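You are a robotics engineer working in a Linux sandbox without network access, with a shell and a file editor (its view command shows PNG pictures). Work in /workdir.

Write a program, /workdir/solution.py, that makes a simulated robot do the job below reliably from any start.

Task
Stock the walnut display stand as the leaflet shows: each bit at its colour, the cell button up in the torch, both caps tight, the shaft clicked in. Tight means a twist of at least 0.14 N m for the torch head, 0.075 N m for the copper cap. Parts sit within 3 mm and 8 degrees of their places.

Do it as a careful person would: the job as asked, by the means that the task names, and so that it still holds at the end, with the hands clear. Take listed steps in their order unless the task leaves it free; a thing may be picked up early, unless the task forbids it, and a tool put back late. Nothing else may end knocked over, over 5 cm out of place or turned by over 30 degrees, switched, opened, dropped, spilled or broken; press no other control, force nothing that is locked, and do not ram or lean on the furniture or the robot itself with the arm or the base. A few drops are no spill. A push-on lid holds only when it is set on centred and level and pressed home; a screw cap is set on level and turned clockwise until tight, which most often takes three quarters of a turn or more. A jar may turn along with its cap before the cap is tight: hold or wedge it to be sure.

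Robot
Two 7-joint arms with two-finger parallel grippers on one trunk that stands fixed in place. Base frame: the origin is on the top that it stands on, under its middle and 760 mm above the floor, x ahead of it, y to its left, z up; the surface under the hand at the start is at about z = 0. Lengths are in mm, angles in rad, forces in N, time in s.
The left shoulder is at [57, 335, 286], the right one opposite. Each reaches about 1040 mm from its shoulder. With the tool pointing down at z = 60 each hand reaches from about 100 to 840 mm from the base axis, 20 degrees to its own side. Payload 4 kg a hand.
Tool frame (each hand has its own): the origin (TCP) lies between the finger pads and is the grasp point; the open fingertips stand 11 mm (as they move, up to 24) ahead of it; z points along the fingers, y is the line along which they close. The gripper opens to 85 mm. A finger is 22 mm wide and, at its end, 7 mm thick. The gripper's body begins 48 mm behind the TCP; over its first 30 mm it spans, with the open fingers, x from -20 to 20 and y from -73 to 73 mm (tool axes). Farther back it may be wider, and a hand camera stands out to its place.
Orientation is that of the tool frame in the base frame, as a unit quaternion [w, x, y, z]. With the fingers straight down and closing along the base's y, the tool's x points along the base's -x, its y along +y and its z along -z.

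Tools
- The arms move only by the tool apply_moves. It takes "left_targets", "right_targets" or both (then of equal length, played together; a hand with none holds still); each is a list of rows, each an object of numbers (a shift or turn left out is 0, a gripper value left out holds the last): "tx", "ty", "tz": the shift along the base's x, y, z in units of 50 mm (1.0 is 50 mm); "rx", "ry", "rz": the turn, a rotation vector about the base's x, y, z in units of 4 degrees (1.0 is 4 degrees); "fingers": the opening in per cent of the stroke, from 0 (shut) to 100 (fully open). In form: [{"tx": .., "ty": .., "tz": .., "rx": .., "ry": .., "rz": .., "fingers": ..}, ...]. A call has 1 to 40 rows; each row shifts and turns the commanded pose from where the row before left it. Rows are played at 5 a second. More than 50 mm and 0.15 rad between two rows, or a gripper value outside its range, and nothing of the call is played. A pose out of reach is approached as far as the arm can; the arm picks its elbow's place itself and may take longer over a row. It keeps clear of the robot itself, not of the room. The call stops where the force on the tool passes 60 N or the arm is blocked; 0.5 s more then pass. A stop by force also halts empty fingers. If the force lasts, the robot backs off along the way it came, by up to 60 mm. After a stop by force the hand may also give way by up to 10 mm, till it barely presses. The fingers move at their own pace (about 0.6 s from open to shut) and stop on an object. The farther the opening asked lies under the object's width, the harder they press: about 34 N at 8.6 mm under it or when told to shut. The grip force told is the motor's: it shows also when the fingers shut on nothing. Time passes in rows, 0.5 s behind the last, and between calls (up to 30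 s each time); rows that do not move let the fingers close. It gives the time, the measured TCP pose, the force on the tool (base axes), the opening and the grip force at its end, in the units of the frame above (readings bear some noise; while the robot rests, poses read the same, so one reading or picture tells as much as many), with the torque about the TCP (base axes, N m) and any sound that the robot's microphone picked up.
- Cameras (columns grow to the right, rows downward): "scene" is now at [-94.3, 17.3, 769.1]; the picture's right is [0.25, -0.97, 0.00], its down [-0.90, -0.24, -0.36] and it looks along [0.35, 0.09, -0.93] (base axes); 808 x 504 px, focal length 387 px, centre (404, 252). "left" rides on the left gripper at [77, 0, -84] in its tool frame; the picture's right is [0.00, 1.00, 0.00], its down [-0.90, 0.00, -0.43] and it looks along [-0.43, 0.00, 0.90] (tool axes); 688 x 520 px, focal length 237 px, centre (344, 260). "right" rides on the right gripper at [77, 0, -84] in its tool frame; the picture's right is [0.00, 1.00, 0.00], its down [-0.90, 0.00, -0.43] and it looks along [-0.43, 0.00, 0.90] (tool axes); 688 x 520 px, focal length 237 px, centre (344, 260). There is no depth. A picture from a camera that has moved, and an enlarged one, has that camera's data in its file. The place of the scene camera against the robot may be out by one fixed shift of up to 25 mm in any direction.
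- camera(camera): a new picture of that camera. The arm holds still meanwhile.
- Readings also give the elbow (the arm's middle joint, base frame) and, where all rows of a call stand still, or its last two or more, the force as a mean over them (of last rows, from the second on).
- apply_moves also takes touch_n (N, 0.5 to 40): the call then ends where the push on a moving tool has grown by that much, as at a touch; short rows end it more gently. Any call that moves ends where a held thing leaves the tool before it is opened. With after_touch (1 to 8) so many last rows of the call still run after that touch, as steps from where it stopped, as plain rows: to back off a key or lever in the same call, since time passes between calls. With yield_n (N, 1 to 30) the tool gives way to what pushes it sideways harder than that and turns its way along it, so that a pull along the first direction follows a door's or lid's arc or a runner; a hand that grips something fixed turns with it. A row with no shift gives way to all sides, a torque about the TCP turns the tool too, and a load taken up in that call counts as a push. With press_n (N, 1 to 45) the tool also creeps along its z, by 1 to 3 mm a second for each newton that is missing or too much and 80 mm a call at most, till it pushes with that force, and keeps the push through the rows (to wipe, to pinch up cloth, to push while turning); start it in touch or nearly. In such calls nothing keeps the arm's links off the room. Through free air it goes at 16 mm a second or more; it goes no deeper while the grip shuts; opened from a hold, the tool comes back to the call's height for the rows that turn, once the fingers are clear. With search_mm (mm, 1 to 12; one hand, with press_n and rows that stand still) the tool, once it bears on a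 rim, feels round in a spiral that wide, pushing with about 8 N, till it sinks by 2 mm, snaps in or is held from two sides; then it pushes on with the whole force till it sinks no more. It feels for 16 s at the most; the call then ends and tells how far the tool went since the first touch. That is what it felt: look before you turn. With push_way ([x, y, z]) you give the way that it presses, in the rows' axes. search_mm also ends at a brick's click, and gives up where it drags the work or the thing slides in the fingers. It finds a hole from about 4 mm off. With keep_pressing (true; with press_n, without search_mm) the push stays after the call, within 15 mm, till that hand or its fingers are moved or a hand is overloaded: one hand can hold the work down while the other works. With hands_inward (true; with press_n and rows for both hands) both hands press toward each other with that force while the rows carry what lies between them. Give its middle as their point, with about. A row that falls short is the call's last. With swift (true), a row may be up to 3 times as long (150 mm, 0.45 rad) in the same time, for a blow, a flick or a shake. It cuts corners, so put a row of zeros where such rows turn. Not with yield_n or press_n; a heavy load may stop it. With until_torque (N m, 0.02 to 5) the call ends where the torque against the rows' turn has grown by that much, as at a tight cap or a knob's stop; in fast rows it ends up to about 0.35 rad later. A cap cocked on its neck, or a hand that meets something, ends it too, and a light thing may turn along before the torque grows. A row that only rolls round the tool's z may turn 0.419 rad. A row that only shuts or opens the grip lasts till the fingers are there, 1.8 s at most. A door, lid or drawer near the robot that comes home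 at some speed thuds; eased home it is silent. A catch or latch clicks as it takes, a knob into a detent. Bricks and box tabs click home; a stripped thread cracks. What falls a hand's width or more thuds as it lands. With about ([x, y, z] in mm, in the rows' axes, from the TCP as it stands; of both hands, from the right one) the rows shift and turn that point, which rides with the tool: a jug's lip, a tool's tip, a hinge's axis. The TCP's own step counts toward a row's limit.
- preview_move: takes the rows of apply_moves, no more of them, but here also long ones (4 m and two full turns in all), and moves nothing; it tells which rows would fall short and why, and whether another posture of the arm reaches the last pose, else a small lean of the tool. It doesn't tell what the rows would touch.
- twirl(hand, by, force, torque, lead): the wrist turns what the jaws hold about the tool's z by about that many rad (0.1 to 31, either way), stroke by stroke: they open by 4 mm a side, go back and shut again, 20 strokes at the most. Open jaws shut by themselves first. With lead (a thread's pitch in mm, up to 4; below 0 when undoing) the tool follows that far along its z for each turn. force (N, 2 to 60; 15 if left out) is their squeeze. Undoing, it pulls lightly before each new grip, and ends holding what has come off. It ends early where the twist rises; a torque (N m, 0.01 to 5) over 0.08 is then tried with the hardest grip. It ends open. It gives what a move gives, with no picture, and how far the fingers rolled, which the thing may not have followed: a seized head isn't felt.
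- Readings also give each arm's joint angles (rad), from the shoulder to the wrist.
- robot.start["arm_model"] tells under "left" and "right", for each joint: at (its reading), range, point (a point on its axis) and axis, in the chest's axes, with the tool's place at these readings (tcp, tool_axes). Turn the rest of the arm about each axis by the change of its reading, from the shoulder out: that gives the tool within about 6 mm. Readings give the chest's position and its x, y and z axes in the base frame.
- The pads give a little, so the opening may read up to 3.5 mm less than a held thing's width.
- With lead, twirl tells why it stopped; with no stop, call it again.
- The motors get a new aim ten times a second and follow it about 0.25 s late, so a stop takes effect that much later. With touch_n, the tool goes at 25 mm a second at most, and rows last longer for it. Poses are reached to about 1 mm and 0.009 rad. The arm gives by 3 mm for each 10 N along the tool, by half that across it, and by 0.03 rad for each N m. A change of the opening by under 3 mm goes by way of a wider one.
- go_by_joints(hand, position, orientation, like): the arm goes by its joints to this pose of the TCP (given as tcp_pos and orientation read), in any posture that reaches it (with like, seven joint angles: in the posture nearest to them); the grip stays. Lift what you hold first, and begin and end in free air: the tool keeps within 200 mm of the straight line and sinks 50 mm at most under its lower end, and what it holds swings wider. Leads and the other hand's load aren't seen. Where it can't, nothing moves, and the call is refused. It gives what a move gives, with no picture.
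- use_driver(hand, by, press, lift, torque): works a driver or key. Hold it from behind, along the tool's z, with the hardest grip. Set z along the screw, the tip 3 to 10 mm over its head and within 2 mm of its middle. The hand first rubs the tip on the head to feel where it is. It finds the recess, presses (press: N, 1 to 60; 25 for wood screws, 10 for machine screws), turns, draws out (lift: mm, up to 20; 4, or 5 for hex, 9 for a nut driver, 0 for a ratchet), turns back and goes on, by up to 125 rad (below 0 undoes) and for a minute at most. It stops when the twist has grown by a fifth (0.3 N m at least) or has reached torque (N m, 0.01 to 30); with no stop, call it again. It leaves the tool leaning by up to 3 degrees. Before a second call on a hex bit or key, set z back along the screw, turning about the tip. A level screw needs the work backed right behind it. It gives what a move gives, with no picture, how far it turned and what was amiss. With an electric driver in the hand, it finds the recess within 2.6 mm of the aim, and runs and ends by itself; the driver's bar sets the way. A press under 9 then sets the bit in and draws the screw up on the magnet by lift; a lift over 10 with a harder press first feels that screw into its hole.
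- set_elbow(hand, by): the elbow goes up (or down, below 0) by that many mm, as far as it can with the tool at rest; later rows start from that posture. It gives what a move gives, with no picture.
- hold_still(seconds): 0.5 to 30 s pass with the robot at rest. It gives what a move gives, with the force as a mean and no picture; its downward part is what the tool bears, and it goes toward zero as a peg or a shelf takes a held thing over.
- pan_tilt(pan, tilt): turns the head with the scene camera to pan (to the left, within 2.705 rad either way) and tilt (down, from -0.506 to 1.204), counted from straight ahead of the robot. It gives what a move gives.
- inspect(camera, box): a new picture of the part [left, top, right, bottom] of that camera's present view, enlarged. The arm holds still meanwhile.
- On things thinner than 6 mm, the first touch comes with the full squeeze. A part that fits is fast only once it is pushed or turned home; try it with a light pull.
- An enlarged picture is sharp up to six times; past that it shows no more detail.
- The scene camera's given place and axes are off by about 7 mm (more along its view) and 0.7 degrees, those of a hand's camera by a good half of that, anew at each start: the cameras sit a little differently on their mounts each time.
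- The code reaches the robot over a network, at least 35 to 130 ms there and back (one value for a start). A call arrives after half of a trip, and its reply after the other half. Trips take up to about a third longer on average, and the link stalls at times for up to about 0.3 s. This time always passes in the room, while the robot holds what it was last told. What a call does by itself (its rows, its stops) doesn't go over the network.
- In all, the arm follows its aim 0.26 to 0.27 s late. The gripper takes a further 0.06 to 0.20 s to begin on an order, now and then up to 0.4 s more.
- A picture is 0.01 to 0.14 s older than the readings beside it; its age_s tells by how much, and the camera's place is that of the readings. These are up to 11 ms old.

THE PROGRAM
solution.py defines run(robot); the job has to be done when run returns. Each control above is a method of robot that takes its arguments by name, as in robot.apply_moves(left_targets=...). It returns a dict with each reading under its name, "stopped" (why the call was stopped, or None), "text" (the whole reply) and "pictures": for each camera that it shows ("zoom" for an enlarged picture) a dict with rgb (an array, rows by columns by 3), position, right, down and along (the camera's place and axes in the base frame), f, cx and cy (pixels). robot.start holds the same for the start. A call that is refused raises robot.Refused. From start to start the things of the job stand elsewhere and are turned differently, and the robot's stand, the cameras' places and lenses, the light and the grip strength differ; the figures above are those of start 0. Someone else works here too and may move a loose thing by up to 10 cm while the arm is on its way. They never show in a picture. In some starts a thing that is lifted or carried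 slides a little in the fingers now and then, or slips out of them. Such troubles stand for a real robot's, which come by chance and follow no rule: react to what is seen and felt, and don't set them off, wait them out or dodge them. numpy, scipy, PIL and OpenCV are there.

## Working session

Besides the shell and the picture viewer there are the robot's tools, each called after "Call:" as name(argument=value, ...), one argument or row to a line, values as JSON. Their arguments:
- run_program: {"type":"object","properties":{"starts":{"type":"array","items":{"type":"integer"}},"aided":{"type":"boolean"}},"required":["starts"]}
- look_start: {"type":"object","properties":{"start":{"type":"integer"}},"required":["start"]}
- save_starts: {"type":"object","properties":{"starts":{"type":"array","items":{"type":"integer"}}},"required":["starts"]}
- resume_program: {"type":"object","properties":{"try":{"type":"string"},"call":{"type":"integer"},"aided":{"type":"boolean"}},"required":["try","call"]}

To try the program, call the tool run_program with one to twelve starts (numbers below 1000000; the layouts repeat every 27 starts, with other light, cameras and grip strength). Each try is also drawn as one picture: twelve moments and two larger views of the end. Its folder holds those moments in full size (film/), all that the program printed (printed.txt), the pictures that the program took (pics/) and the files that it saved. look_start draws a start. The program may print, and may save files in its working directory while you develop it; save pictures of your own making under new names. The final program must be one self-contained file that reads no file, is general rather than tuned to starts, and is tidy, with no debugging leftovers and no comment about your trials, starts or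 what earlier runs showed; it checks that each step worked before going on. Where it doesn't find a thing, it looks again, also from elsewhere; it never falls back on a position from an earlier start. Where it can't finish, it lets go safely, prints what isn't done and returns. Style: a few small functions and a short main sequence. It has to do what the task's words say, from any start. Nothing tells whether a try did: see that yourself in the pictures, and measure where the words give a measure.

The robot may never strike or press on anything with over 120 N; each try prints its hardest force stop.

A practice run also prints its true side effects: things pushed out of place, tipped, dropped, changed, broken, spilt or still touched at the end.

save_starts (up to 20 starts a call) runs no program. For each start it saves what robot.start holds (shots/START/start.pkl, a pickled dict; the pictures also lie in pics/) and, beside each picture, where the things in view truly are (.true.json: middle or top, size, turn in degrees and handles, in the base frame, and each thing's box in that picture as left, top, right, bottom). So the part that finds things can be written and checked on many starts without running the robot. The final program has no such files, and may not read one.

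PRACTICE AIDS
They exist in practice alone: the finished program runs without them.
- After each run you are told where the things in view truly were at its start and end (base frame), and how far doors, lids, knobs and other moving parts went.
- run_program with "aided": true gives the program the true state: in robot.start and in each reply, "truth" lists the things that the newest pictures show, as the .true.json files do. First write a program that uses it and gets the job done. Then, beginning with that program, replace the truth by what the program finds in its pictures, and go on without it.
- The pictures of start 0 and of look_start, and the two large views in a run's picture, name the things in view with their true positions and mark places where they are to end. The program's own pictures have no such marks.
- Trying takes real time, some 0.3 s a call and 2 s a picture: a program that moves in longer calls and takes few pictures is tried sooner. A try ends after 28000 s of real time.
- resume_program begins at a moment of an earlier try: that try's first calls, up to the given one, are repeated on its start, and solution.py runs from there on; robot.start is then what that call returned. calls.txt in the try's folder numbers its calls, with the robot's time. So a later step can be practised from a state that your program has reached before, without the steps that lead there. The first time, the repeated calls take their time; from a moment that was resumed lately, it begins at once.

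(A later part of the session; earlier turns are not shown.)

```bash
cd /workdir/dev; cat src/e_job.py
```

```text
# ---------------------------------------------------------------- what is where

TOURS = [[(340, 190), (450, 400), (210, 330)],      # x and sideways distance of the hands for overviews
         [(330, 480), (480, 250), (230, 110)]]
SURE = 0.3                                          # support that counts as seeing a thing


class Bench:
    """All that is known about the hands and the things on the table."""

    def __init__(self, robot):
        self.hands = [Hand(robot, "right"), Hand(robot, "left")]
        self.stand, *self.trays = make_boards()
        self.leaflet = make_leaflet()
        self.parts = make_parts(self.stand, *self.trays)
        self.clutter = None                         # while the table is yet to be looked over
        self.first_views, self.first_solids = [], []
        self.failures, self.done = [], []
        for part in self.parts[4:]:
            part.parent, part.local = part.tray, pose(*part.nest)

    def things(self):
        """The things whose place is known."""
        def is_known(thing):
            return not isinstance(thing, Thing) or thing.local is not None and is_known(thing.parent)

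        return [thing for thing in [self.stand, *self.trays, self.leaflet, *self.parts] if is_known(thing)]

    def riders(self, board):
        return [part for part in self.parts if part.parent is board and part.local is not None]

    def obstacles(self, but=None):
        resting = [thing for thing in self.things() if thing is not but and not isinstance(thing.parent, Hand)]
        return Obstacles(solids_of(resting), np.full(GROUND.shape[:2], 125) if self.clutter is None else self.clutter)

    def lose(self, thing, news="is not where it was"):
        if isinstance(thing, Part) and thing in self.things():
            thing.last = thing.middle
        thing.parent = thing.local = self.clutter = None
        raise Mishap(f"the {thing.name} {news}")

    def screen(self):
        """The leaflet's solids, which hide what is behind them."""
        return [] if self.leaflet.local is None else solids_of([self.leaflet])

    def bad_luck(self, hand, tool):
        """The cost of poses like those in or over which the hand has failed before."""
        return sum(cost for other, failed, cost in self.failures if other is hand
                   and norm((tool - failed)[:2, 3]) < 25 and norm((tool - failed)[:3, :3]) < 0.55)


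def park(bench, hand):
    if not hand.parked:
        travel(bench, hand, pose(290, 520 * hand.sign, 330, 150 * hand.sign) @ DOWN)
        hand.parked = True


def make_room(bench, hand):
    """Parks the other hand."""
    park(bench, next(other for other in bench.hands if other is not hand))


def tour(bench, stations):
    """Takes both hands from station to station high over the table; gives each hand as it arrives."""
    for x, y in stations:
        for hand in sorted(bench.hands, key=lambda hand: hand.sign * hand.measured[1, 3]):
            target = pose(x, y * hand.sign, 390) @ DOWN
            if hand.is_contorted():
                hand.move(raised(hand.aim, max(390 - hand.aim[2, 3], 0)))
                hand.by_joints(target)
            travel(bench, hand, target, 85)
        yield from bench.hands


def overviews(bench, stations):
    return [hand.picture((145, 0, 543, 301)) for hand in tour(bench, stations)]


def enlargements(bench, stations, points):
    """For each point, enlarged pictures of it from those stations that have it in plain view."""
    views = [[] for _ in points]
    for hand in tour(bench, stations) if points else ():
        taken, eye = [], hand.pose @ hand.lens.pose
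        for point, own in zip(points, views):
            x, y, z = apply(inv(eye), point)
            sightline = np.linspace(point, eye[:3, 3], 50)
            is_clear = np.all(floor_under(sightline, bench.screen() + TRUNK) < sightline[:, 2])
            if is_clear and abs(x) < z and -z < y < 0.25 * z and len(own) < 5:
                view = next((view for view in taken if view.shows(point, 160)), None) or hand.look(point, 110)
                taken.append(view)
                own.append(view)
    return views


def close_views(bench, hand):
    """Pictures of the stand from three places, with the wrist turned three ways."""
    x, y = bench.stand.pose[:2, 3]
    make_room(bench, hand)
    views = []
    for wrist, aside in ((2.1, -40), (0, 0), (-2.1, 40), (-1, 0), (1, 40)):
        tools = [pose(max(x, 215), y + aside * hand.sign, 175, yaw) @ pose(30) @ DOWN for yaw in range(0, 360, 10)]
        tool = min(tools, key=lambda tool: abs(posture(hand.sign, tool)[6] - wrist))
        if len(views) < 3 and hand.can_reach(tool):
            travel(bench, hand, tool)
            views.append(hand.picture((165, 40, 523, 311)))
    return views


def calibrate(bench, views):
    """Learns how each camera sits on its hand from pictures of the stand; tells whether that worked."""
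    stand = bench.stand
    if not any(find_board([view], stand, lift=10) > 1.3 * SURE for view in views):
        return False
    rough, matches = raised(stand.pose, -stand.pose[2, 3]), []
    yaws = np.arctan2(rough[1, 0], rough[0, 0]) / DEG + np.arange(-6, 7, 3)
    for view in views + [view for hand in bench.hands for view in close_views(bench, hand)]:
        if find_board([view], stand, yaws=yaws, lift=10) > SURE and norm((stand.pose - rough)[:2, 3]) < 30:
            matches.append(Match(view, stand, [], 3))
    stand.local = rough
    views = [match.view for match in matches]
    if len(views) < 6:
        return False
    unknowns = [(stand, rigid(rough[:3, 3]), (20, 20, 0, 0, 0, 5))]
    unknowns += [(hand.lens, LENS, (5, 5, 5, 0.5, 0.5, 0.5)) for hand in bench.hands]
    adjust([(view, stand) for view in views], unknowns, [], (15, 3, 2, 1.5, 1), matches)
    if min(support([view], [stand], []) for view in views) > 0.8 * SURE:
        return True
    for hand in bench.hands:
        hand.lens.local = LENS
    return False


def find_boards(bench, views):
    """Confirms or finds the stand, the trays and the leaflet; those not seen become unknown."""
    taken = []
    for board in [bench.stand, *bench.trays, bench.leaflet]:
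        riders = bench.riders(board)
        yaws = range(-110, -69, 2) if board is bench.leaflet else range(0, 360, 3)
        score = 0 if board.local is None else slide(views, board, riders, (4, 2), 5, riders) + 0.08
        if score < 1.3 * SURE:
            score, board.local = max((score, board.local), (find_board(views, board, riders, taken, yaws), board.local),
                                     key=lambda fit: fit[0])
        if score < (0.8 if bench.first_views else 1) * SURE:
            board.local = None
        else:
            taken.append(board)
    for hand in bench.hands if bench.leaflet in taken else ():
        sheet = [apply(bench.leaflet.pose, bench.leaflet.holes[0])]
        paper = np.vstack([view.rgb[view.mask(sheet, -5)] for view in views if view.lens is hand.lens])
        if len(paper) > 2000:
            white = np.percentile(paper, 60, axis=0)
            hand.lens.gains = white.mean() / white


def cues_for(bench, part, views, earlier):
    """Marks in the overviews what has changed since earlier ones, or else what may be the part by its looks."""
    parts = [thing for thing in bench.things() if isinstance(thing, Part)]
    ignored, cues = solids_of(parts) + bench.screen(), []
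    holes = [apply(board.pose, hole) for board in bench.things() if board not in parts for hole in board.holes]
    stand = solids_of({bench.stand} & set(bench.things()))
    for view, before in itertools.zip_longest(views, earlier):
        if before:
            small = [hole for hole in holes if np.ptp(hole, axis=0).max() < 36]
            cues.append(cue(view, novelty(view, before, bench.first_solids), ignored + small))
        elif part.colour:
            cues.append(cue(view, without_long_patches(view, likeness(view, part.colour), part), ignored + stand))
        else:
            cues.append(cue(view, without_long_patches(view, novelty(view), part), ignored + holes))
    return cues


def settle(bench, part):
    """Notes what a part that was found stands in, or that it lies flat if it all but does."""
    for parent, place in part.places(bench.things()):
        off = inv(parent.pose @ place) @ part.pose
        is_there = norm((apply(off, part.centre) - part.centre) / [3, 3, 6]) < 1 and off[2, 2] > 0.98
        if is_there and (part.turns > 1 or part.faces == 24 or off[0, 0] > 0.99):
            part.parent, part.local = parent, place
            return
    up = grip_frames(part)[0][:3, 2]
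    if up @ part.pose[2, :3] > np.cos(4 * DEG):
        middle = rigid(part.middle)
        flat = middle @ rigid(turn=np.cross(part.pose[:3, :3] @ up, [0, 0, 1])) @ inv(middle) @ part.pose
        lowest = apply(flat, part.corners)[:, 2].min()
        floor = min((0, 19, 32), key=lambda z: abs(z - lowest))
        if abs(floor - lowest) < 3.2:
            part.local = raised(flat, floor - lowest)


def leads_for(bench, part, views, cues):
    """The places that deserve a closer look for a part."""
    others = bench.things()
    spots = sightings(cues, part, others)
    for parent, place in part.places(others) if bench.first_views else ():
        part.parent, part.local = parent, place
        if support(views, [part], others) > 0.7 * SURE:
            spots = [part.middle] + [spot for spot in spots if norm(spot - part.middle) > 25]
    part.parent = part.local = None
    return spots


def search(bench, parts, views, earlier, stations, least):
    """Looks closely at the places where the overviews suggest each part; the clearest finds come first."""
    leads, finds, others = [], [], bench.things()
    for part in parts:
        cues = cues_for(bench, part, views, earlier)
        if not bench.first_views and part.tray in others:
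            part.parent, part.local = part.tray, pose(*part.nest)
            if outline_scores(cues, part, part.pose[None, :3, :3], part.middle[None], 1.5)[0] > 0.32:
                continue
            part.parent = part.local = None
        leads += [(part, cues, spot) for spot in leads_for(bench, part, views, cues)]
    for (part, cues, spot), close in zip(leads, enlargements(bench, stations, [spot for *_, spot in leads])):
        if len(close) > 1:
            finds.append((examine(cues, close, part, spot, others) * nearness(part, spot), part, part.pose))
            part.local = None
    for score, part, where in sorted(finds, key=lambda find: -find[0]):
        gaps = [norm(other.middle - apply(where, part.centre)) for other in parts if other.local is not None]
        if score > least and part.local is None and min(gaps, default=99) > 18:
            part.put(None, where)
            settle(bench, part)


def survey(bench, wanted, views=None):
    """Looks over the table, from further stations too, till the boards and the parts wanted are found."""
    bench.clutter = None
    views, stations = views or overviews(bench, TOURS[0]), TOURS[0]
    for attempt in range(0 if bench.first_views else 1, 3):
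        if attempt == 2:
            views, stations = views + overviews(bench, TOURS[1]), TOURS[0] + TOURS[1]
        find_boards(bench, views)
        search(bench, [part for part in wanted if part.local is None], views,
               bench.first_views * (attempt != 1), stations[::-1], (0.4, 0.46, 0.36)[attempt])
        missing = [thing.name for thing in [bench.stand, *bench.trays, bench.leaflet, *wanted] if thing.local is None]
        if not missing:
            break
        print("Not seen so far:", ", ".join(missing))
    bench.clutter = map_clutter(views, bench.things(), bench.screen())


def get_bearings(bench):
    """Calibrates the cameras and finds everything, keeping the first pictures to compare later ones with."""
    for _ in range(3):
        views = overviews(bench, TOURS[0])
        if calibrate(bench, views):
            survey(bench, bench.parts[:4], views)
            bench.first_views = views
            bench.first_solids = solids_of(thing for thing in bench.things() if isinstance(thing, Part))
            return
    raise Mishap("the stand cannot be made out")


def sight(bench, view, thing, least=SURE):
    """Refines the place of a thing from a close picture; tells whether it is there."""
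    before, others = thing.local, bench.things()
    if isinstance(thing, Part):
        score = refit([view], thing, others, 2 if thing.parent else 7)
    else:
        score = slide([view], thing, others, (4, 2, 1), 4, bench.riders(thing) if thing in bench.trays else ())
    if score < SURE:
        thing.local = before
    return score >= least


def look_down(bench, thing, point):
    """A close picture of a point on a tray or on the rail, which also refines the place of what carries it."""
    point = apply(thing.pose, point)
    hand, board = bench.hands[int(point[1] > 0)], thing.parent or thing
    tools = [pose(*point[:2], 170, yaw) @ DOWN for yaw in range(0, 360, 30)]
    obstacles = bench.obstacles()
    make_room(bench, hand)
    travel(bench, hand, min(tools, key=lambda tool: strain(hand, tool) + obstacles.crowding(tool, 85)
                            + abs(posture(hand.sign, tool)[6] - hand.reading("joint angles")[6])), 85)
    view = hand.look(point, 100)
    if not sight(bench, view, board):
        bench.lose(board)
    return view


def match_bits(bench, rail):
    """Gives each bit the hole in the rail whose dot has its colour."""
    view = look_down(bench, rail, (0, 0, 16))
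    dots = np.array([dot_colour(view, rail, x) for x, _ in RAIL_HOLES])
    bits = [part for part in bench.parts if part.holder is rail]
    view = look_down(bench, rail.tray, (0, -3, 30))
    bands = [side_colour(view, bit) for bit in bits]
    seen = [support([view], [bit], bench.things()) for bit in bits]
    misfit = np.abs(np.subtract.outer(dots, bands)) - np.outer(1 - np.abs(dots), seen)
    places = [(bit.nest, bit.parent, bit.local) for bit in bits]
    for bit, dot, k in zip(bits, dots, linear_sum_assignment(misfit)[1]):
        bit.nest, bit.parent, bit.local = places[k]
        bit.colour = (np.angle(dot) / DEG, 20, 0.2) if abs(dot) > 0.5 else None


# ---------------------------------------------------------------- the steps

def hover_over(tool, opening):
    """A pose above a grasp from which the camera sees the part and the fingers are clear of it."""
    lowest = apply(tool, hand_points(round(opening)))[:, 2].min()
    return raised(tool, max(70, 100 - lowest))


def check_place(bench, view, part):
    """Refines the place of a part, or of what it rides on, from a close picture."""
    if part.parent and not sight(bench, view, part.parent):
        bench.lose(part.parent)
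    parent, local, score = part.parent, part.local, support([view], [part], bench.things())
    if parent is None or score < 1.3 * SURE:
        found = refit([view], part, bench.things(), 7)
        if parent and found < score + 0.08:
            part.local, found = local, score
        if found < 0.9 * SURE:
            bench.lose(part)
    if part.name == "compass" and part.pose[2, 2] > 0.9:
        part.local = part.local @ pose(yaw=needle_turn(view, part))


def shove(bench, part):
    """Pushes a part that the fingers cannot get round to where there is more room."""
    hand, start, end = Planner(bench, part).shove()
    make_room(bench, hand)
    travel(bench, hand, hover_over(start, 0), 0)
    hand.move(start, 5, touch_n=4) or hand.move(end, 5, touch_n=10)
    hand.move(hover_over(hand.aim, 0), 15)
    bench.failures.append((hand, start, 20))
    bench.lose(part, "had to be pushed clear")


def approach(bench, part):
    """Plans, hovers over the part and looks, till the picture bears out the plan."""
    for _ in range(5):
        plan = plan_move(bench, part) or shove(bench, part)
        hand, assumed, span = plan.hand, part.pose, plan.grip.span
        tool = assumed @ plan.grip.tool
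        travel(bench, hand, hover_over(tool, span), span + GAP + 20)
        if "fall short" in hand.preview(path(hand.aim, tool)):
            bench.failures.append((hand, tool, 10))
            continue
        check_place(bench, hand.look(part.middle, 110 if part.parent else 25 + part.size.max() / 2), part)
        moved = inv(assumed) @ part.pose
        if norm(moved[:3, 3]) < 5 and norm(turn_of(moved)[:2 if part.faces == part.turns == 24 else 3]) < 10 * DEG:
            return plan
    raise Mishap(f"the {part.name} cannot be got at")


def pick(bench, part, plan):
    """Lowers the fingers round the part, feeling for anything in the way, shuts them and lifts."""
    hand, above, tool, span = plan.hand, plan.hand.aim, part.pose @ plan.grip.tool, plan.grip.span
    heights, tips = part.heights, apply(tool, hand_points(round(span)))[:, 2].min()
    thin = tips < heights.min() + 1.3
    hand.play(path(hand.aim, raised(tool, heights.max() + 8 - tips), 15), span + GAP)
    touched = hand.move(raised(tool, -1.5 * thin), 2.5 if thin else 5, touch_n=2.5 if thin else 4)
    blocked = touched and hand.pose[2, 3] > tool[2, 3] + 1.8 or not hand.is_at(tool)
    off = (inv(tool) @ hand.pose)[:3, 3] * [0.7, 0, 0.7]
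    if not blocked:
        hand.grip(0)
    if blocked or not -4.5 < hand.opening - span < 3.5:
        hand.grip(span + GAP + 4)
        hand.move(raised(hand.aim, above[2, 3] - hand.aim[2, 3]), 15)
        bench.failures.append((hand, tool, 4))
        bench.lose(part, "was missed by the fingers")
    part.parent, part.local = hand, inv(plan.grip.tool @ rigid(off))
    hand.load, hand.span, hand.heard = part, hand.opening, ""
    hand.move(raised(hand.aim, 20), 7)


def take_aim(bench, hand, goal, touching):
    """Looks at the load and the goal together; gives the tool's pose that puts the one in the other."""
    mouth = apply(goal.pose, hand.load.centre)
    mouth[2] = apply(goal.pose, hand.load.corners)[:, 2].min() + goal.depth
    view = hand.look(mouth + [0, 0, 8], 50) if touching else hand.look(mouth + [0, 0, 18], 100)
    if goal.parent and unit(view.eye[:3, 3] - mouth)[2] > 0.5:
        board = goal.parent.parent or goal.parent
        if not touching and not sight(bench, view, board):
            bench.lose(board)
        if goal.parent is not board:
            sight(bench, view, goal.parent)
    fit_load(view, hand.load, bench.things())
    if touching:
        fit_swing(view, hand.load)
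    return goal.pose @ inv(hand.load.local)


def insert(bench, hand, goal, tool):
    """Lowers the load into its goal. Where it lands on the rim, looks, lifts a little and aims again."""
    part = hand.load
    for aside in [(0, 0)] * 5 + [*ring(1.5, 5)]:
        aimed = pose(*aside) @ tool
        inside = raised(aimed, max(goal.depth - 3, -2.5))
        if not hand.move(raised(aimed, goal.depth + 3), 5, touch_n=5):
            hand.play(path(hand.aim, inside, 1.2) + path(inside, raised(aimed, -2.5 if goal.drop else -7), 2.5),
                      touch_n=5)
        if hand.pose[2, 3] - tool[2, 3] < goal.depth - 1.4 or not goal.depth:
            break
        tool = take_aim(bench, hand, goal, True)
    if part.clicks and goal.parent is part.holder:
        hand.move(raised(hand.aim, -8 - goal.depth), 2.5, touch_n=22)
        return "snap" in hand.heard or "click" in hand.heard
    overhang = (part.middle - hand.pose[:3, 3]) * [1, 1, 0]
    if goal.depth and norm(overhang) > 25 and part.size[0] > 100:   # draws its far end off the rim
        aimed = rigid(-2 * unit(overhang)) @ aimed
        hand.move(rigid(-2 * unit(overhang)) @ hand.aim, 1, touch_n=3)
    if goal.depth and hand.pose[2, 3] - tool[2, 3] > 1.2:
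        hand.move(raised(aimed, -3.5), 2.5, touch_n=10)
    return hand.pose[2, 3] - tool[2, 3] < (goal.depth / 3 if goal.depth else 5)


def is_caught(hand):
    """Whether a cap has taken its thread: lifted off the rim, it is then still held from the side."""
    lifted = raised(hand.aim, 5.5)
    hand.move(lifted)
    held = hand.move(lifted @ pose(y=6), 2, touch_n=3)
    hand.move(lifted)
    return bool(held)


def set_on(bench, hand, goal, tool):
    """Lowers a cap on its neck. Where it lands on the rim, rubs it lightly round till the thread catches."""
    turns = np.arange(32)
    spiral = np.minimum(1 + turns / 8, 4.5) * np.exp(0.9j * turns)
    for attempt in range(4):
        hand.move(raised(tool, goal.depth + 3), 5, touch_n=5) or hand.move(raised(tool, -7), 1.2, touch_n=4)
        if attempt:
            pressed = raised(hand.aim, -1.2)
            hand.play([pose(spot.real, spot.imag) @ pressed for spot in spiral] + [pressed])
        if is_caught(hand):
            return bool(hand.move(raised(tool, -7), 2, touch_n=4))
        tool = take_aim(bench, hand, goal, True)
    return False


def let_go(hand):
    """Opens the fingers and draws the hand back."""
    hand.load = None
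    hand.grip(hand.span + GAP + 1)
    hand.move(hover_over(hand.aim, hand.span), 15)


def put(bench, hand, goal):
    """Carries the load to a goal, puts it in and lets go."""
    part = hand.load
    lower = set_on if part.torque and goal.parent is part.holder else insert
    for _ in range(2):
        travel(bench, hand, raised(goal.pose @ inv(part.local), goal.depth + SLIDE))
        if lower(bench, hand, goal, take_aim(bench, hand, goal, False)):
            part.parent, part.local = goal.parent, goal.local
            let_go(hand)
            return
        hand.move(raised(hand.aim, 10), 10)
    bench.failures.append((hand, hand.aim, 4))
    raise Mishap(f"the {part.name} does not go in")


def put_back(bench, hand, origin):
    """Returns the load to where it came from, or else lowers it till it touches something and lets go."""
    part = hand.load
    try:
        put(bench, hand, origin)
    except Mishap:
        if hand.load:
            hand.move(raised(hand.aim, -hand.aim[2, 3]), 5, touch_n=4)
            let_go(hand)
        bench.lose(part, "could not be put back")


def confirm(bench, hand, part):
    """Looks whether a part that was let go is where it should be, if enough of it is in view."""
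    view = hand.look(part.middle, 70)
    if tally([view], [part], bench.things())[1] > 40 and not sight(bench, view, part, 0):
        bench.lose(part)


def carry(bench, part):
    """Takes a part one move nearer to its seat; if that fails, back to where it was."""
    plan = approach(bench, part)
    sunk = solids_of([part.parent])[0][:, 2].max() - part.heights.min() if part.parent else 0
    origin = Goal(part.parent, part.local, sunk * (sunk > 1))
    pick(bench, part, plan)
    try:
        put(bench, plan.hand, plan.goal)
    except Mishap:
        if plan.hand.load:
            put_back(bench, plan.hand, origin)
        raise
    confirm(bench, plan.hand, part)


def screw(bench, part):
    """Turns a cap that sits on its neck clockwise till it is tight."""
    obstacles, (span, _, length) = bench.obstacles(but=part), part.size
    grip = pose(z=part.holds[0] + 1) @ DOWN @ pose(z=-fingertip(span))

    def cost(hand, yaw):
        sweep = [part.pose @ pose(yaw=yaw - back) @ grip for back in range(0, 136, 45)]
        wrist = hand.sign * posture(hand.sign, sweep[0])[6]
        return (4 * hand.parked + abs(wrist + 1) + bench.bad_luck(hand, sweep[0])
                + sum(strain(hand, tool) + obstacles.crowding(tool, span + GAP) for tool in sweep))

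    hand, yaw = min(itertools.product(bench.hands, range(0, 360, 20)), key=lambda way: cost(*way))
    tool = part.pose @ pose(yaw=yaw) @ grip
    make_room(bench, hand)
    travel(bench, hand, hover_over(tool, span), span + GAP + 4)
    hand.move(raised(tool, length), 20)
    reason = hand.move(tool, 5, touch_n=4)
    for _ in range(4):
        reason = reason or hand.call("twirl", hand=hand.side, by=24, force=15, torque=part.torque, lead=1.5)
    sunk = tool[2, 3] - hand.measured[2, 3]
    hand.grip(span + GAP + 4)
    hand.move(hover_over(hand.aim, span), 15)
    if "torque asked for" not in (reason or ""):
        bench.failures.append((hand, tool, 4))
        bench.lose(part, "is not tight")
    part.local = raised(part.local, -np.clip(sunk, 0, 4))
    confirm(bench, hand, part)


def stock(bench, part):
    """Gets one part into its place, looking afresh after each mishap."""
    for _ in range(12):
        try:
            if bench.clutter is None or part not in bench.things():
                survey(bench, [part])
            if not {part, bench.stand} <= set(bench.things()):
                return
            if part.parent is not part.holder:
                carry(bench, part)
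            if part.parent is part.holder:
                if part.torque:
                    screw(bench, part)
                if part.name == "bit rail" and part.tray in bench.things():
                    match_bits(bench, part)
                bench.done.append(part)
                return
        except Mishap as mishap:
            print(f"{part.name}: {mishap}")


def run(robot):
    bench = Bench(robot)
    try:
        get_bearings(bench)
        for part in bench.parts:
            if part.holder is bench.stand or part.holder in bench.done:
                stock(bench, part)
    except Mishap as mishap:
        print(mishap)
    for hand in bench.hands:
        park(bench, hand)
    undone = [part.name for part in bench.parts if part not in bench.done]
    print("Not done: " + ", ".join(undone) if undone else "The stand is stocked.")
```

```bash
cd /workdir/dev; cat src/d_plan.py; cat lg; cat lh; cat hook.py
```

```text
# ---------------------------------------------------------------- choosing a grasp

LEANS = 0, 15, -15, 28, -28, 42, -42, 56    # of the tool, for a part that stays the same way up
TIPPING_LEANS = 25, 35, 45, 55, 65          # for one that is turned a quarter over on its way
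WIDEST = 78                                 # that the fingers can take


@dataclass
class Goal:
    """Where a part is to rest: on what (None for the table) and in which pose on it."""
    parent: Thing
    local: np.ndarray
    depth: float = 0    # how far it is put in
    drop: float = 0     # how much farther it slides in when let go
    cost: float = 0

    @property
    def pose(self):
        """The part's pose when it is let go."""
        return raised(self.local if self.parent is None else self.parent.pose @ self.local, self.drop)


@dataclass
class Grip:
    tool: np.ndarray    # the tool's pose on the part
    span: float         # the part's width between the pads
    up: np.ndarray      # the part's own direction that is up when it is put down
    cost: float


@dataclass
class Plan:
    hand: Hand
    grip: Grip
    goal: Goal
    cost: float


def grip_frames(part):
    """Frames on a part whose z is up as it rests, and along whose y the fingers can close."""
    up = part.pose[2, :3]
    if abs(up[2]) > 0.75:
        return [pose(pitch=0 if up[2] > 0 else 180) @ pose(yaw=360 * k / part.faces) for k in range(part.faces)]
    step = {2: 90, 6: 30, 24: 0.1}[part.faces]
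    side = pose(yaw=step * round(np.arctan2(up[1], up[0]) / DEG / step), pitch=90)
    return [side @ pose(yaw=yaw) for yaw in (0, 90, 180, 270)]


def tip_level(corners, reach):
    """Where along an axis the fingertips end: by reach past the part's middle, or just short of its end."""
    low, middle = corners.min(), (corners.min() + corners.max()) / 2
    return max(low + 0.4 + 0.15 * (middle - low), middle - reach)


def keeping_holds(part, frame, corners):
    """Holds that keep a part the same way up: x and z of the fingertips' middle, lean and cost."""
    touching = corners[corners[:, 1] > corners[:, 1].max() - 0.2]
    holds, offsets, top, middle = part.holds, part.offsets, touching[:, 2].max(), 0
    if part.upset(frame[:3, 2]):
        middle, aside = (corners[:, 0].min() + corners[:, 0].max()) / 2, max(np.ptp(corners[:, 0]) / 4, 7)
        offsets = [by for by in aside * np.array([0, 0.5, -0.5, 1, -1])
                   if touching[:, 0].min() - 8 < middle + by < touching[:, 0].max() + 8]
        holds = [tip_level(corners[:, 2], 9)]
    for lean, (rank, hold), offset in itertools.product(LEANS, enumerate(holds), offsets):
        sine = np.sin(lean * DEG)
        if hold < top:
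            x = middle + offset - sine * min((top - hold) / 3, 10)
            yield x, hold + 11 * abs(sine), lean, 0.7 * rank + abs(offset) / 30


def tipping_holds(part, frame, corners, side):
    """The same for holds that tip a part over till the frame's x, or its opposite, is up."""
    along = side * corners[:, 0]
    touching = along[corners[:, 1] > corners[:, 1].max() - 0.2]
    for lean in TIPPING_LEANS:
        sine, cosine = np.sin(lean * DEG), np.cos(lean * DEG)
        low = tip_level(corners[:, 2], 22 * sine)
        bite = (corners[:, 2].min() + corners[:, 2].max()) / 2 - low
        holds = [*part.holds, part.depth + 1.5] if side * frame[2, 0] > 0.9 else []
        for hold in [*holds, tip_level(along, 22 * cosine)]:
            covered = hold + 22 * cosine + bite * np.array([-cosine / sine, sine / cosine])
            overlap = min(covered[1], touching.max()) - max(covered[0], touching.min())
            if overlap > -0.5:
                yield side * (hold + 11 * cosine), low + 11 * sine, side * lean, 8 / (overlap + 2)


def grips(part):
    """The ways to hold a part as it rests, the best first."""
    found = []
    for frame in grip_frames(part):
        corners = apply(inv(frame), part.corners)
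        span, y = np.ptp(corners[:, 1]), (corners[:, 1].min() + corners[:, 1].max()) / 2
        kinds = [(frame[:3, 2], keeping_holds(part, frame, corners))]
        if part.upset(frame[:3, 2]):
            kinds += [(side * frame[:3, 0], tipping_holds(part, frame, corners, side)) for side in (1, -1)]
        for up, holds in kinds if span < WIDEST else ():
            for x, z, lean, cost in holds:
                tool = frame @ pose(x, y, z, pitch=lean) @ DOWN @ pose(z=-fingertip(span))
                leans = np.arccos(np.clip(-np.array([part.pose[2, :3], up]) @ tool[:3, 2], -1, 1)) / DEG
                found.append(Grip(tool, span, up, cost + np.mean((leans / 15) ** 1.5) + span / 20))
    return sorted(found, key=lambda grip: grip.cost)


def strain(hand, tool):
    """0 if the arm takes a pose with ease, more as it gets awkward, and infinite if it cannot."""
    free = min(slack(hand.sign, tool), slack(hand.sign, raised(tool, 90)) + 0.05)
    return np.inf if free < 0.04 else 30 * max(0.45 - free, 0) ** 2 + max(-hand.sign * tool[1, 3] - 30, 0) / 100


class Planner:
    """Weighs the ways to move one part while all else stays where it is."""

    def __init__(self, bench, part):
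        self.bench, self.part, self.obstacles, self.costs = bench, part, bench.obstacles(but=part), {}

    def cost_at(self, hand, tool, span):
        key = hand.side, round(span), np.round(tool * [30, 30, 30, 1.5]).astype(int).tobytes()
        if key not in self.costs:
            cost = strain(hand, tool)
            self.costs[key] = cost if cost == np.inf else cost + self.obstacles.crowding(tool, span + GAP)
        return self.costs[key] + self.bench.bad_luck(hand, tool)

    def best(self, goals):
        """The easiest way to take the part to one of the goals; None if there is none."""
        best, least, goals = None, np.inf, sorted(goals, key=lambda goal: goal.cost)
        ends = np.reshape([goal.pose for goal in goals], (-1, 4, 4))
        for grip, hand in itertools.product(grips(self.part), self.bench.hands):
            pick, cost = self.part.pose @ grip.tool, grip.cost + hand.parked
            fitting = np.abs(ends[:, 2, 2] - grip.up[2]) < 0.1
            if not fitting.any() or cost + goals[0].cost >= least or self.cost_at(hand, pick, grip.span) == np.inf:
                continue
            wrist = posture(hand.sign, pick)[6]
            cost += self.cost_at(hand, pick, grip.span) + 0.2 * abs(wrist - hand.reading("joint angles")[6])
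            for goal, end in zip(itertools.compress(goals, fitting), ends[fitting] @ grip.tool):
                rolled = 1 - goal.pose[2, :3] @ grip.up
                total = cost + goal.cost + 12 * (rolled > 0.01) + 10 * rolled
                total += self.cost_at(hand, end, grip.span) if total < least else 0
                total += 0.2 * abs(wrist - posture(hand.sign, end)[6]) if total < least else 0
                if total < least:
                    best, least = Plan(hand, grip, goal, total), total
        return best

    def seats(self):
        """The seat in each way round; failing that, the part may be let go once it is a third in."""
        part = self.part
        ways = [(part.depth, part.drop, 0)] + [(part.depth / 3, part.drop + part.depth * 2 / 3, 8)] * (part.depth > 5)
        return [Goal(part.holder, pose(*part.seat) @ pose(yaw=360 * k / part.turns), *way)
                for way in ways for k in range(part.turns)]

    def rests(self):
        """Poses in which the part could be set down on bare table, or back in its nest."""
        part, room = self.part, self.obstacles.room()
        frames = [frame for frame in grip_frames(part)[:4] if np.ptp(part.corners @ frame[:3, 1]) < WIDEST]
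        ups = [frame[:3, axis] * side for frame in frames[:1 if abs(part.pose[2, 2]) > 0.75 else 2]
               for axis, side in ((2, 1), (0, 1), (0, -1))]
        for up, spot in itertools.product(np.unique(np.round(ups, 5) + 0, axis=0), list(free_spots(room, part))):
            turn = rigid(turn=Rotation.align_vectors([[0, 0, 1]], [up])[0].as_rotvec()) @ rigid(-part.centre)
            corners = apply(turn, part.corners)
            lowest, height = corners[:, 2].min(), np.ptp(corners[:, 2])
            slender = height / min(cv2.minAreaRect(corners[corners[:, 2] < lowest + height / 2, :2].astype("f"))[1])
            for yaw in range(0, 360, 30) if slender < 8.3 and part.upset(up) <= part.upset(part.pose[2]) else ():
                where = pose(*spot, yaw) @ raised(turn, -lowest)
                if map_value(room, apply(where, [*part.corners, part.centre])).min() > 9:
                    yield Goal(None, where, cost=slender ** 2 / 8)
        yield Goal(part.tray, pose(*part.nest), 19 - apply(pose(*part.nest), part.corners)[:, 2].min())

    def detours(self):
        """The rests in each way round, with the cost of going on from them to the seat."""
        part, origin, goals, seats = self.part, (self.part.parent, self.part.local), [], self.seats()
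        for rest in list(self.rests()):
            part.parent, part.local = rest.parent, rest.local
            onward = self.best(seats)
            cost = rest.cost + 4 + (onward.cost if onward else 40 + 20 * part.upset(part.pose[2]))
            goals += [Goal(rest.parent, rest.local @ pose(yaw=yaw), rest.depth, cost=cost)
                      for yaw in range(0, 360, 360 // min(part.faces, part.turns))]
        part.parent, part.local = origin
        return goals

    def shove(self):
        """A hand, and the first and last pose of its shut fingers as they push the part toward more room."""
        corners, room, ways = apply(self.part.pose, self.part.corners), self.obstacles.room(), []
        hull = cv2.convexHull(corners[:, :2].astype(np.float32))[:, 0]
        outline = dotted(sides_of([level(hull, 0)]), 2)[0]
        for heading, length in itertools.product(range(0, 360, 10), (25, 50, 90, 140, 200)):
            way = pose(*self.part.middle[:2], corners[:, 2].min() + 1.5, heading)
            track = apply(way, np.outer(np.linspace(0, length, 20), [1, 0, 0]))
            if map_value(room, track).min() > 0 and 130 < track[-1, 0] < 520:
                along, aside, _ = apply(inv(way), outline).T
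                gained = min(map_value(room, outline + length * way[:3, 0]).min(), 40)
                ways.append((length / 15 - gained, way @ pose(along[np.abs(aside) < 12].min()), length))
        for _, way, length in sorted(ways, key=lambda way: way[0])[:60]:
            options = []
            for hand, yaw, lean in itertools.product(self.bench.hands, range(0, 360, 90), (0, 25, -25)):
                tools = [way @ pose(x, 0, abs(lean) / 5, yaw, lean) @ DOWN @ pose(z=-fingertip(0))
                         for x in np.linspace(-18, length - 10, 4)]
                options.append((sum(self.cost_at(hand, tool, -GAP) for tool in tools), hand, tools[0], tools[-1]))
            cost, *best = min(options, key=lambda option: option[0])
            if cost < 60:
                return best
        raise Mishap(f"no hand can get at the {self.part.name}")


def free_spots(room, part, count=6):
    """Bare places on the table, those at a handy distance from the robot first."""
    merit = np.minimum(room, 60) - np.abs(GROUND[..., 0] - 320) / 8 - norm(GROUND - part.middle, axis=2) / 30
    merit[(room < 25) | (GROUND[..., 0] < 150) | (np.abs(GROUND[..., 1]) > 480)] = -np.inf
    while count and merit.max() > -np.inf:
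        spot, count = GROUND[np.unravel_index(merit.argmax(), merit.shape)], count - 1
        merit[norm(GROUND - spot, axis=2) < 90] = -np.inf
        yield spot


def plan_move(bench, part):
    """The easiest move toward the seat whose two ends the robot says that it can reach, if there is one."""
    planner = Planner(bench, part)
    goals, detours = planner.seats(), None
    for _ in range(15):
        plan = planner.best(goals)
        if detours is None and (plan is None or plan.cost > 22):
            detours = planner.detours()
            goals += detours
            plan = planner.best(goals)
        if plan is None:
            break
        make_room(bench, plan.hand)
        ends = (end @ plan.grip.tool for end in (part.pose, plan.goal.pose))
        beyond = next((tool for tool in ends if not plan.hand.can_reach(tool)), None)
        if beyond is None:
            return plan
        bench.failures.append((plan.hand, beyond, np.inf))
    return None


#!/bin/bash
# lg run from to
awk -v a=${2:-0} -v b=${3:-9999} '{n=substr($0,2,4)+0} substr($0,1,1)!="[" || (n>=a && n<=b)' /workdir/runs/$1/log.txt | grep -v '^ \|^Traceback\|^$' | sed -E 's/ [0-9.]+s$//; s/stopped in row/@/; s/ \((left|right) hand\)//; s/ apply / /; s/ +/ /g; s/, /,/g' | cut -c1-${W:-250}
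#!/bin/bash
# high-level log
W=${W:-190} /workdir/dev/lg "$@" | grep -v '\] [lr] \(apply\|[0-9]\|go_by\)' | grep -v 'preview\|find_board stand\|slide \(beige\|grey\|leaflet\|stand\) *t*r*a*y* 0.[3-9]\|take_aim'


# ================================================================ development hook
import pickle as _pk, json as _json, os as _os, time as _time, traceback as _tb, io as _io
np.set_printoptions(suppress=True, linewidth=250, precision=2)
_CFG = {}
#CFG
_S = dict(n=0, clock=0, log=None, rec=[], bench=None, depth=0, truth={}, armed=None, dropped=set(), imgs={})
def _log(*a):
    if _S['log']: _print(f"[{_S['n']:3d} {_S['clock']:6.1f}]", *a, file=_S['log'], flush=True)
def _p(T):
    if T is None: return 'None'
    tilt = np.arccos(np.clip(T[2, 2], -1, 1)) / DEG
    if 10 < tilt < 170: return f"({T[0,3]:.1f},{T[1,3]:.1f},{T[2,3]:.1f} z>{np.arctan2(T[1,2],T[0,2])/DEG:.0f} t{tilt:.1f} r{np.arctan2(T[2,1],-T[2,0])/DEG:.0f})"
    return f"({T[0,3]:.1f},{T[1,3]:.1f},{T[2,3]:.1f} y{np.arctan2(-T[0,1],T[1,1])/DEG:.1f} t{tilt:.1f})"
def _tr(part):
    key = {'cell': 'purple cell', 'pen': 'pocket pen', 'pry bar': 'mini pry bar'}.get(part.name, part.name)
    t = next((v for k, v in _S['truth'].items() if k.endswith(key)), None)
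    if not t or part.local is None: return ''
    return f" TRUE off {part.middle - t['centre']} tilt {t['tilt']} yaw {t['yaw']}"
class _Rec:
    def __init__(s, robot): s._r = robot; s.start = robot.start; s.Refused = robot.Refused
    def __getattr__(s, name):
        def f(**kw):
            side = kw.get('hand') or kw.get('camera') or ('left' if 'left_targets' in kw else 'right')
            rows = kw.get(side + '_targets', [])
            if name == 'apply_moves' and _S['armed'] and len(rows) >= 4 and 'touch_n' not in kw:
                span, _S['armed'] = _S['armed'], None; k = int(_S['rng'].integers(1, len(rows) - 1))
                rows = [dict(r) for r in rows[:k + 2]]; rows[k]['fingers'] = min((span + 12) / .85, 100)
                _log('FORCED DROP'); f(**{side + '_targets': rows}); r = f(**{side + '_targets': [{'fingers': 0}]}); r['stopped'] = 'drop'; return r
            try: r = getattr(s._r, name)(**kw)
            except s.Refused as e:
                _log('REFUSED', name, str(e)[:300]); raise
            _S['n'] += 1; _S['clock'] = r.get('clock', _S['clock'])
            tr = r.get('truth')
            for t in (tr.get('things', []) if isinstance(tr, dict) else tr or []): _S['truth'][t['name']] = t
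            q = dict(r); q['pictures'] = {k: {**v, 'rgb': cv2.imencode('.png', np.asarray(v['rgb']))[1]} for k, v in r.get('pictures', {}).items()}
            if _S.get('recf'): _pk.dump((name, kw, q), _S['recf']); _S['recf'].flush()
            if name == 'preview_move':
                if 'short' in r['text']: _log('preview', r['text'][:420])
            elif name != 'inspect':
                extra = [l for l in r['text'].split('\n') if not l.startswith(('left_', 'right_', 'chest', 'head', 'clock', 'left j', 'right j', 'truth'))]
                _log('  ', side[0], name[:5], len(rows), {k: v for k, v in kw.items() if k in ('touch_n', 'press_n', 'search_mm', 'by', 'torque')} or '', r[side + '_tcp_pos'], 'F', r[side + '_ft_force'], 'o', r[side + '_opening'], 'j7', round(r[side + '_joint angles'][6], 1), ' | '.join(extra).split('; the commanded pose')[0].replace('the force on the tool changed by as much as was asked', 'TOUCH')[:330])
            return r
        return f
_QUIET = ('find_board', 'examine', 'slide', 'refit', 'fit_load')
def _wrap(name, show, before=None):
    f = globals()[name]
    def g(*a, **k):
        if before: before(*a, **k)
        t = _time.process_time(); _S['depth'] += name in _QUIET
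        try: r = f(*a, **k)
        finally: _S['depth'] -= name in _QUIET
        if _S['depth'] == 0 and show and (m := show(r, *a, **k)): _log(name, m, f'{_time.process_time()-t:.1f}s')
        return r
    globals()[name] = g
_wrap('find_board', lambda r, v, t, *a, **k: f'{t.name} {r:.2f} {_p(t.local)}')
_wrap('slide', lambda r, v, t, *a, **k: f'{t.name} {r:.2f} {_p(t.pose)}')
_wrap('refit', lambda r, v, t, *a, **k: f'{t.name} {r:.2f} {_p(t.pose)}{_tr(t)}')
_wrap('support', lambda r, v, t, *a, **k: f'{[x.name for x in t][:2]} {r:.2f}' if len(v) == 1 else None)
_wrap('fit_freely', None)
_wrap('examine', lambda r, c, v, t, s, o: f'{t.name} {r:.2f} sup {support(v,[t],o):.2f} views {len(v)} {_p(t.pose)}{_tr(t)}')
_wrap('settle', lambda r, b, t: f'{t.name} {t.parent and t.parent.name} {_p(t.pose)}{_tr(t)}')
_wrap('leads_for', lambda r, c, t, *a: f'{t.name} {np.round(r).astype(int).tolist()}')
_wrap('plan_move', lambda r, b, t: 'none' if r is None else f'{t.name} {r.hand.side} cost {r.cost:.1f} pick{_p(t.pose@r.grip.tool)} put{_p(r.goal.pose@r.grip.tool)} span {r.grip.span:.1f} to {r.goal.parent and r.goal.parent.name} drop {r.goal.drop:.0f}')
_wrap('insert', lambda r, b, h, g, tool: f'{h.load.name} {r} off {(h.measured-tool)[:3,3]} depth {g.depth}')
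_wrap('set_on', lambda r, b, h, g, tool: f'{h.load.name} {r} off {(h.measured-tool)[:3,3]}')
def _b4(v, p, *a): _S['was'] = p.pose
_wrap('fit_load', lambda r, v, p, *a: f"{p.name} {r:.2f} moved {v.tool[:3,:3].T@(p.pose-_S['was'])[:3,3]} {v.tool[:3,:3].T@turn_of(p.pose@inv(_S['was']))/DEG}", _b4)
_wrap('fit_swing', lambda r, v, p: f"{p.name} moved {v.tool[:3,:3].T@(p.pose-_S['was'])[:3,3]}" if np.abs(p.pose-_S['was']).max() > 1e-6 else None, _b4)
_wrap('take_aim', lambda r, *a: _p(r))
_wrap('match_bits', lambda r, b, _: [(p.name, p.nest[:2], p.colour and round(p.colour[0])) for p in b.parts[10:16]])
_wrap('calibrate', lambda r, b, v: f'{r} {_p(b.stand.local)} ' + ' '.join(f'{(inv(LENS)@h.lens.local)[:3,3]}{turn_of(inv(LENS)@h.lens.local)/DEG}' for h in b.hands))
def _arm(bench, hand, goal):
    k = bench.parts.index(hand.load)
    if k in _CFG.get('drop', ()) and k not in _S['dropped']: _S['dropped'].add(k); _S['armed'] = hand.span
_wrap('put', None, _arm)
def _snap(bench, part, title='====='):
    _log(title, part.name)
    if not _S.get('recf'): return
    class P(_pk.Pickler):
        def persistent_id(s, o):
            if isinstance(o, np.ndarray) and o.shape == (520, 688, 3):
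                if id(o) not in _S['imgs']:
                    _S['imgs'][id(o)] = (o, f"img{len(_S['imgs'])}.npy"); np.save('snap/' + _S['imgs'][id(o)][1], o.astype(np.float16))
                return _S['imgs'][id(o)][1]
            return 'robot' if isinstance(o, _Rec) else o.__name__ if isinstance(o, type) and o.__name__ in _CLS else None
    _os.makedirs('snap', exist_ok=True)
    with open(f"snap/{_S['n']}.pkl", 'wb') as f: P(f).dump((bench, bench.parts.index(part)))
_CLS = ('Bench', 'Hand', 'Thing', 'Part', 'Lens', 'View')
_wrap('stock', None, _snap)
_wrap('survey', None, lambda b, w, *a: _snap(b, w[0], '--- survey'))
def _load(path, robot):
    class U(_pk.Unpickler):
        def persistent_load(s, i): return robot if i == 'robot' else np.load(_os.path.dirname(path) + '/' + i).astype(np.float32) if i.endswith('.npy') else globals()[i]
    bench, k = U(open(path, 'rb')).load()
    for part, new in zip(bench.parts, make_parts(bench.stand, *bench.trays)):
        for key, value in vars(new).items():
            if key not in ('parent', 'local', 'tray', 'holder', 'nest', 'colour', 'last'): setattr(part, key, value)
    bench.leaflet.solids = make_leaflet().solids
    return bench, k
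_run, _print = run, print
def print(*a, **k):
    if 'file' in k: return _print(*a, **k)
    _log('PRINT', *a)
    if 'drop' in _CFG and 'slipped' in a[0]: return
    _print(f"{_S['clock']:.0f}s", *a); _S['bad'] = _S.get('bad', 0) + 1
    if _S['bad'] >= _CFG.get('maxbad', 99): raise RuntimeError('too many mishaps')
def run(robot):
    _S['log'] = open('log.txt', 'w'); _S['recf'] = open('rec.pkl', 'wb'); rr = _Rec(robot); t0 = _time.time()
    _pk.dump(('start', {}, dict(robot.start)), _S['recf'])
    _S['rng'] = np.random.default_rng(int(np.asarray(robot.start['pictures'].get('left', {'rgb': 0})['rgb']).sum()) + _CFG.get('seed', 0))
    if isinstance(_CFG.get('drop'), int): _CFG['drop'] = list(_S['rng'].choice(18, _CFG['drop'], replace=False))
    try:
        if robot.start['clock'] > 0:
            bench, k = _load(_CFG['snap'], rr); _S['n'] = int(_CFG['snap'].split('/')[-1][:-4])
            rr.start = dict(robot.start); rr.start['pictures'] = _pk.load(open('/workdir/shots/0/start.pkl', 'rb'))['pictures']
            todo = _CFG.get('only', range(k, 18))
        elif 'only' in _CFG:
            bench = Bench(rr); get_bearings(bench); todo = _CFG['only']
        else: _run(rr); todo = None
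        if todo is not None:
            if 'exp' in _CFG: exec(open('/workdir/dev/' + _CFG['exp']).read(), globals()); experiment(bench)
            for k in todo: stock(bench, bench.parts[k])
            _snap(bench, bench.parts[-1])
    except Exception as e:
        _log(_tb.format_exc()); _print(repr(e)[:150])
    _log('real', round(_time.time() - t0), 'cpu', round(_time.process_time()))
```

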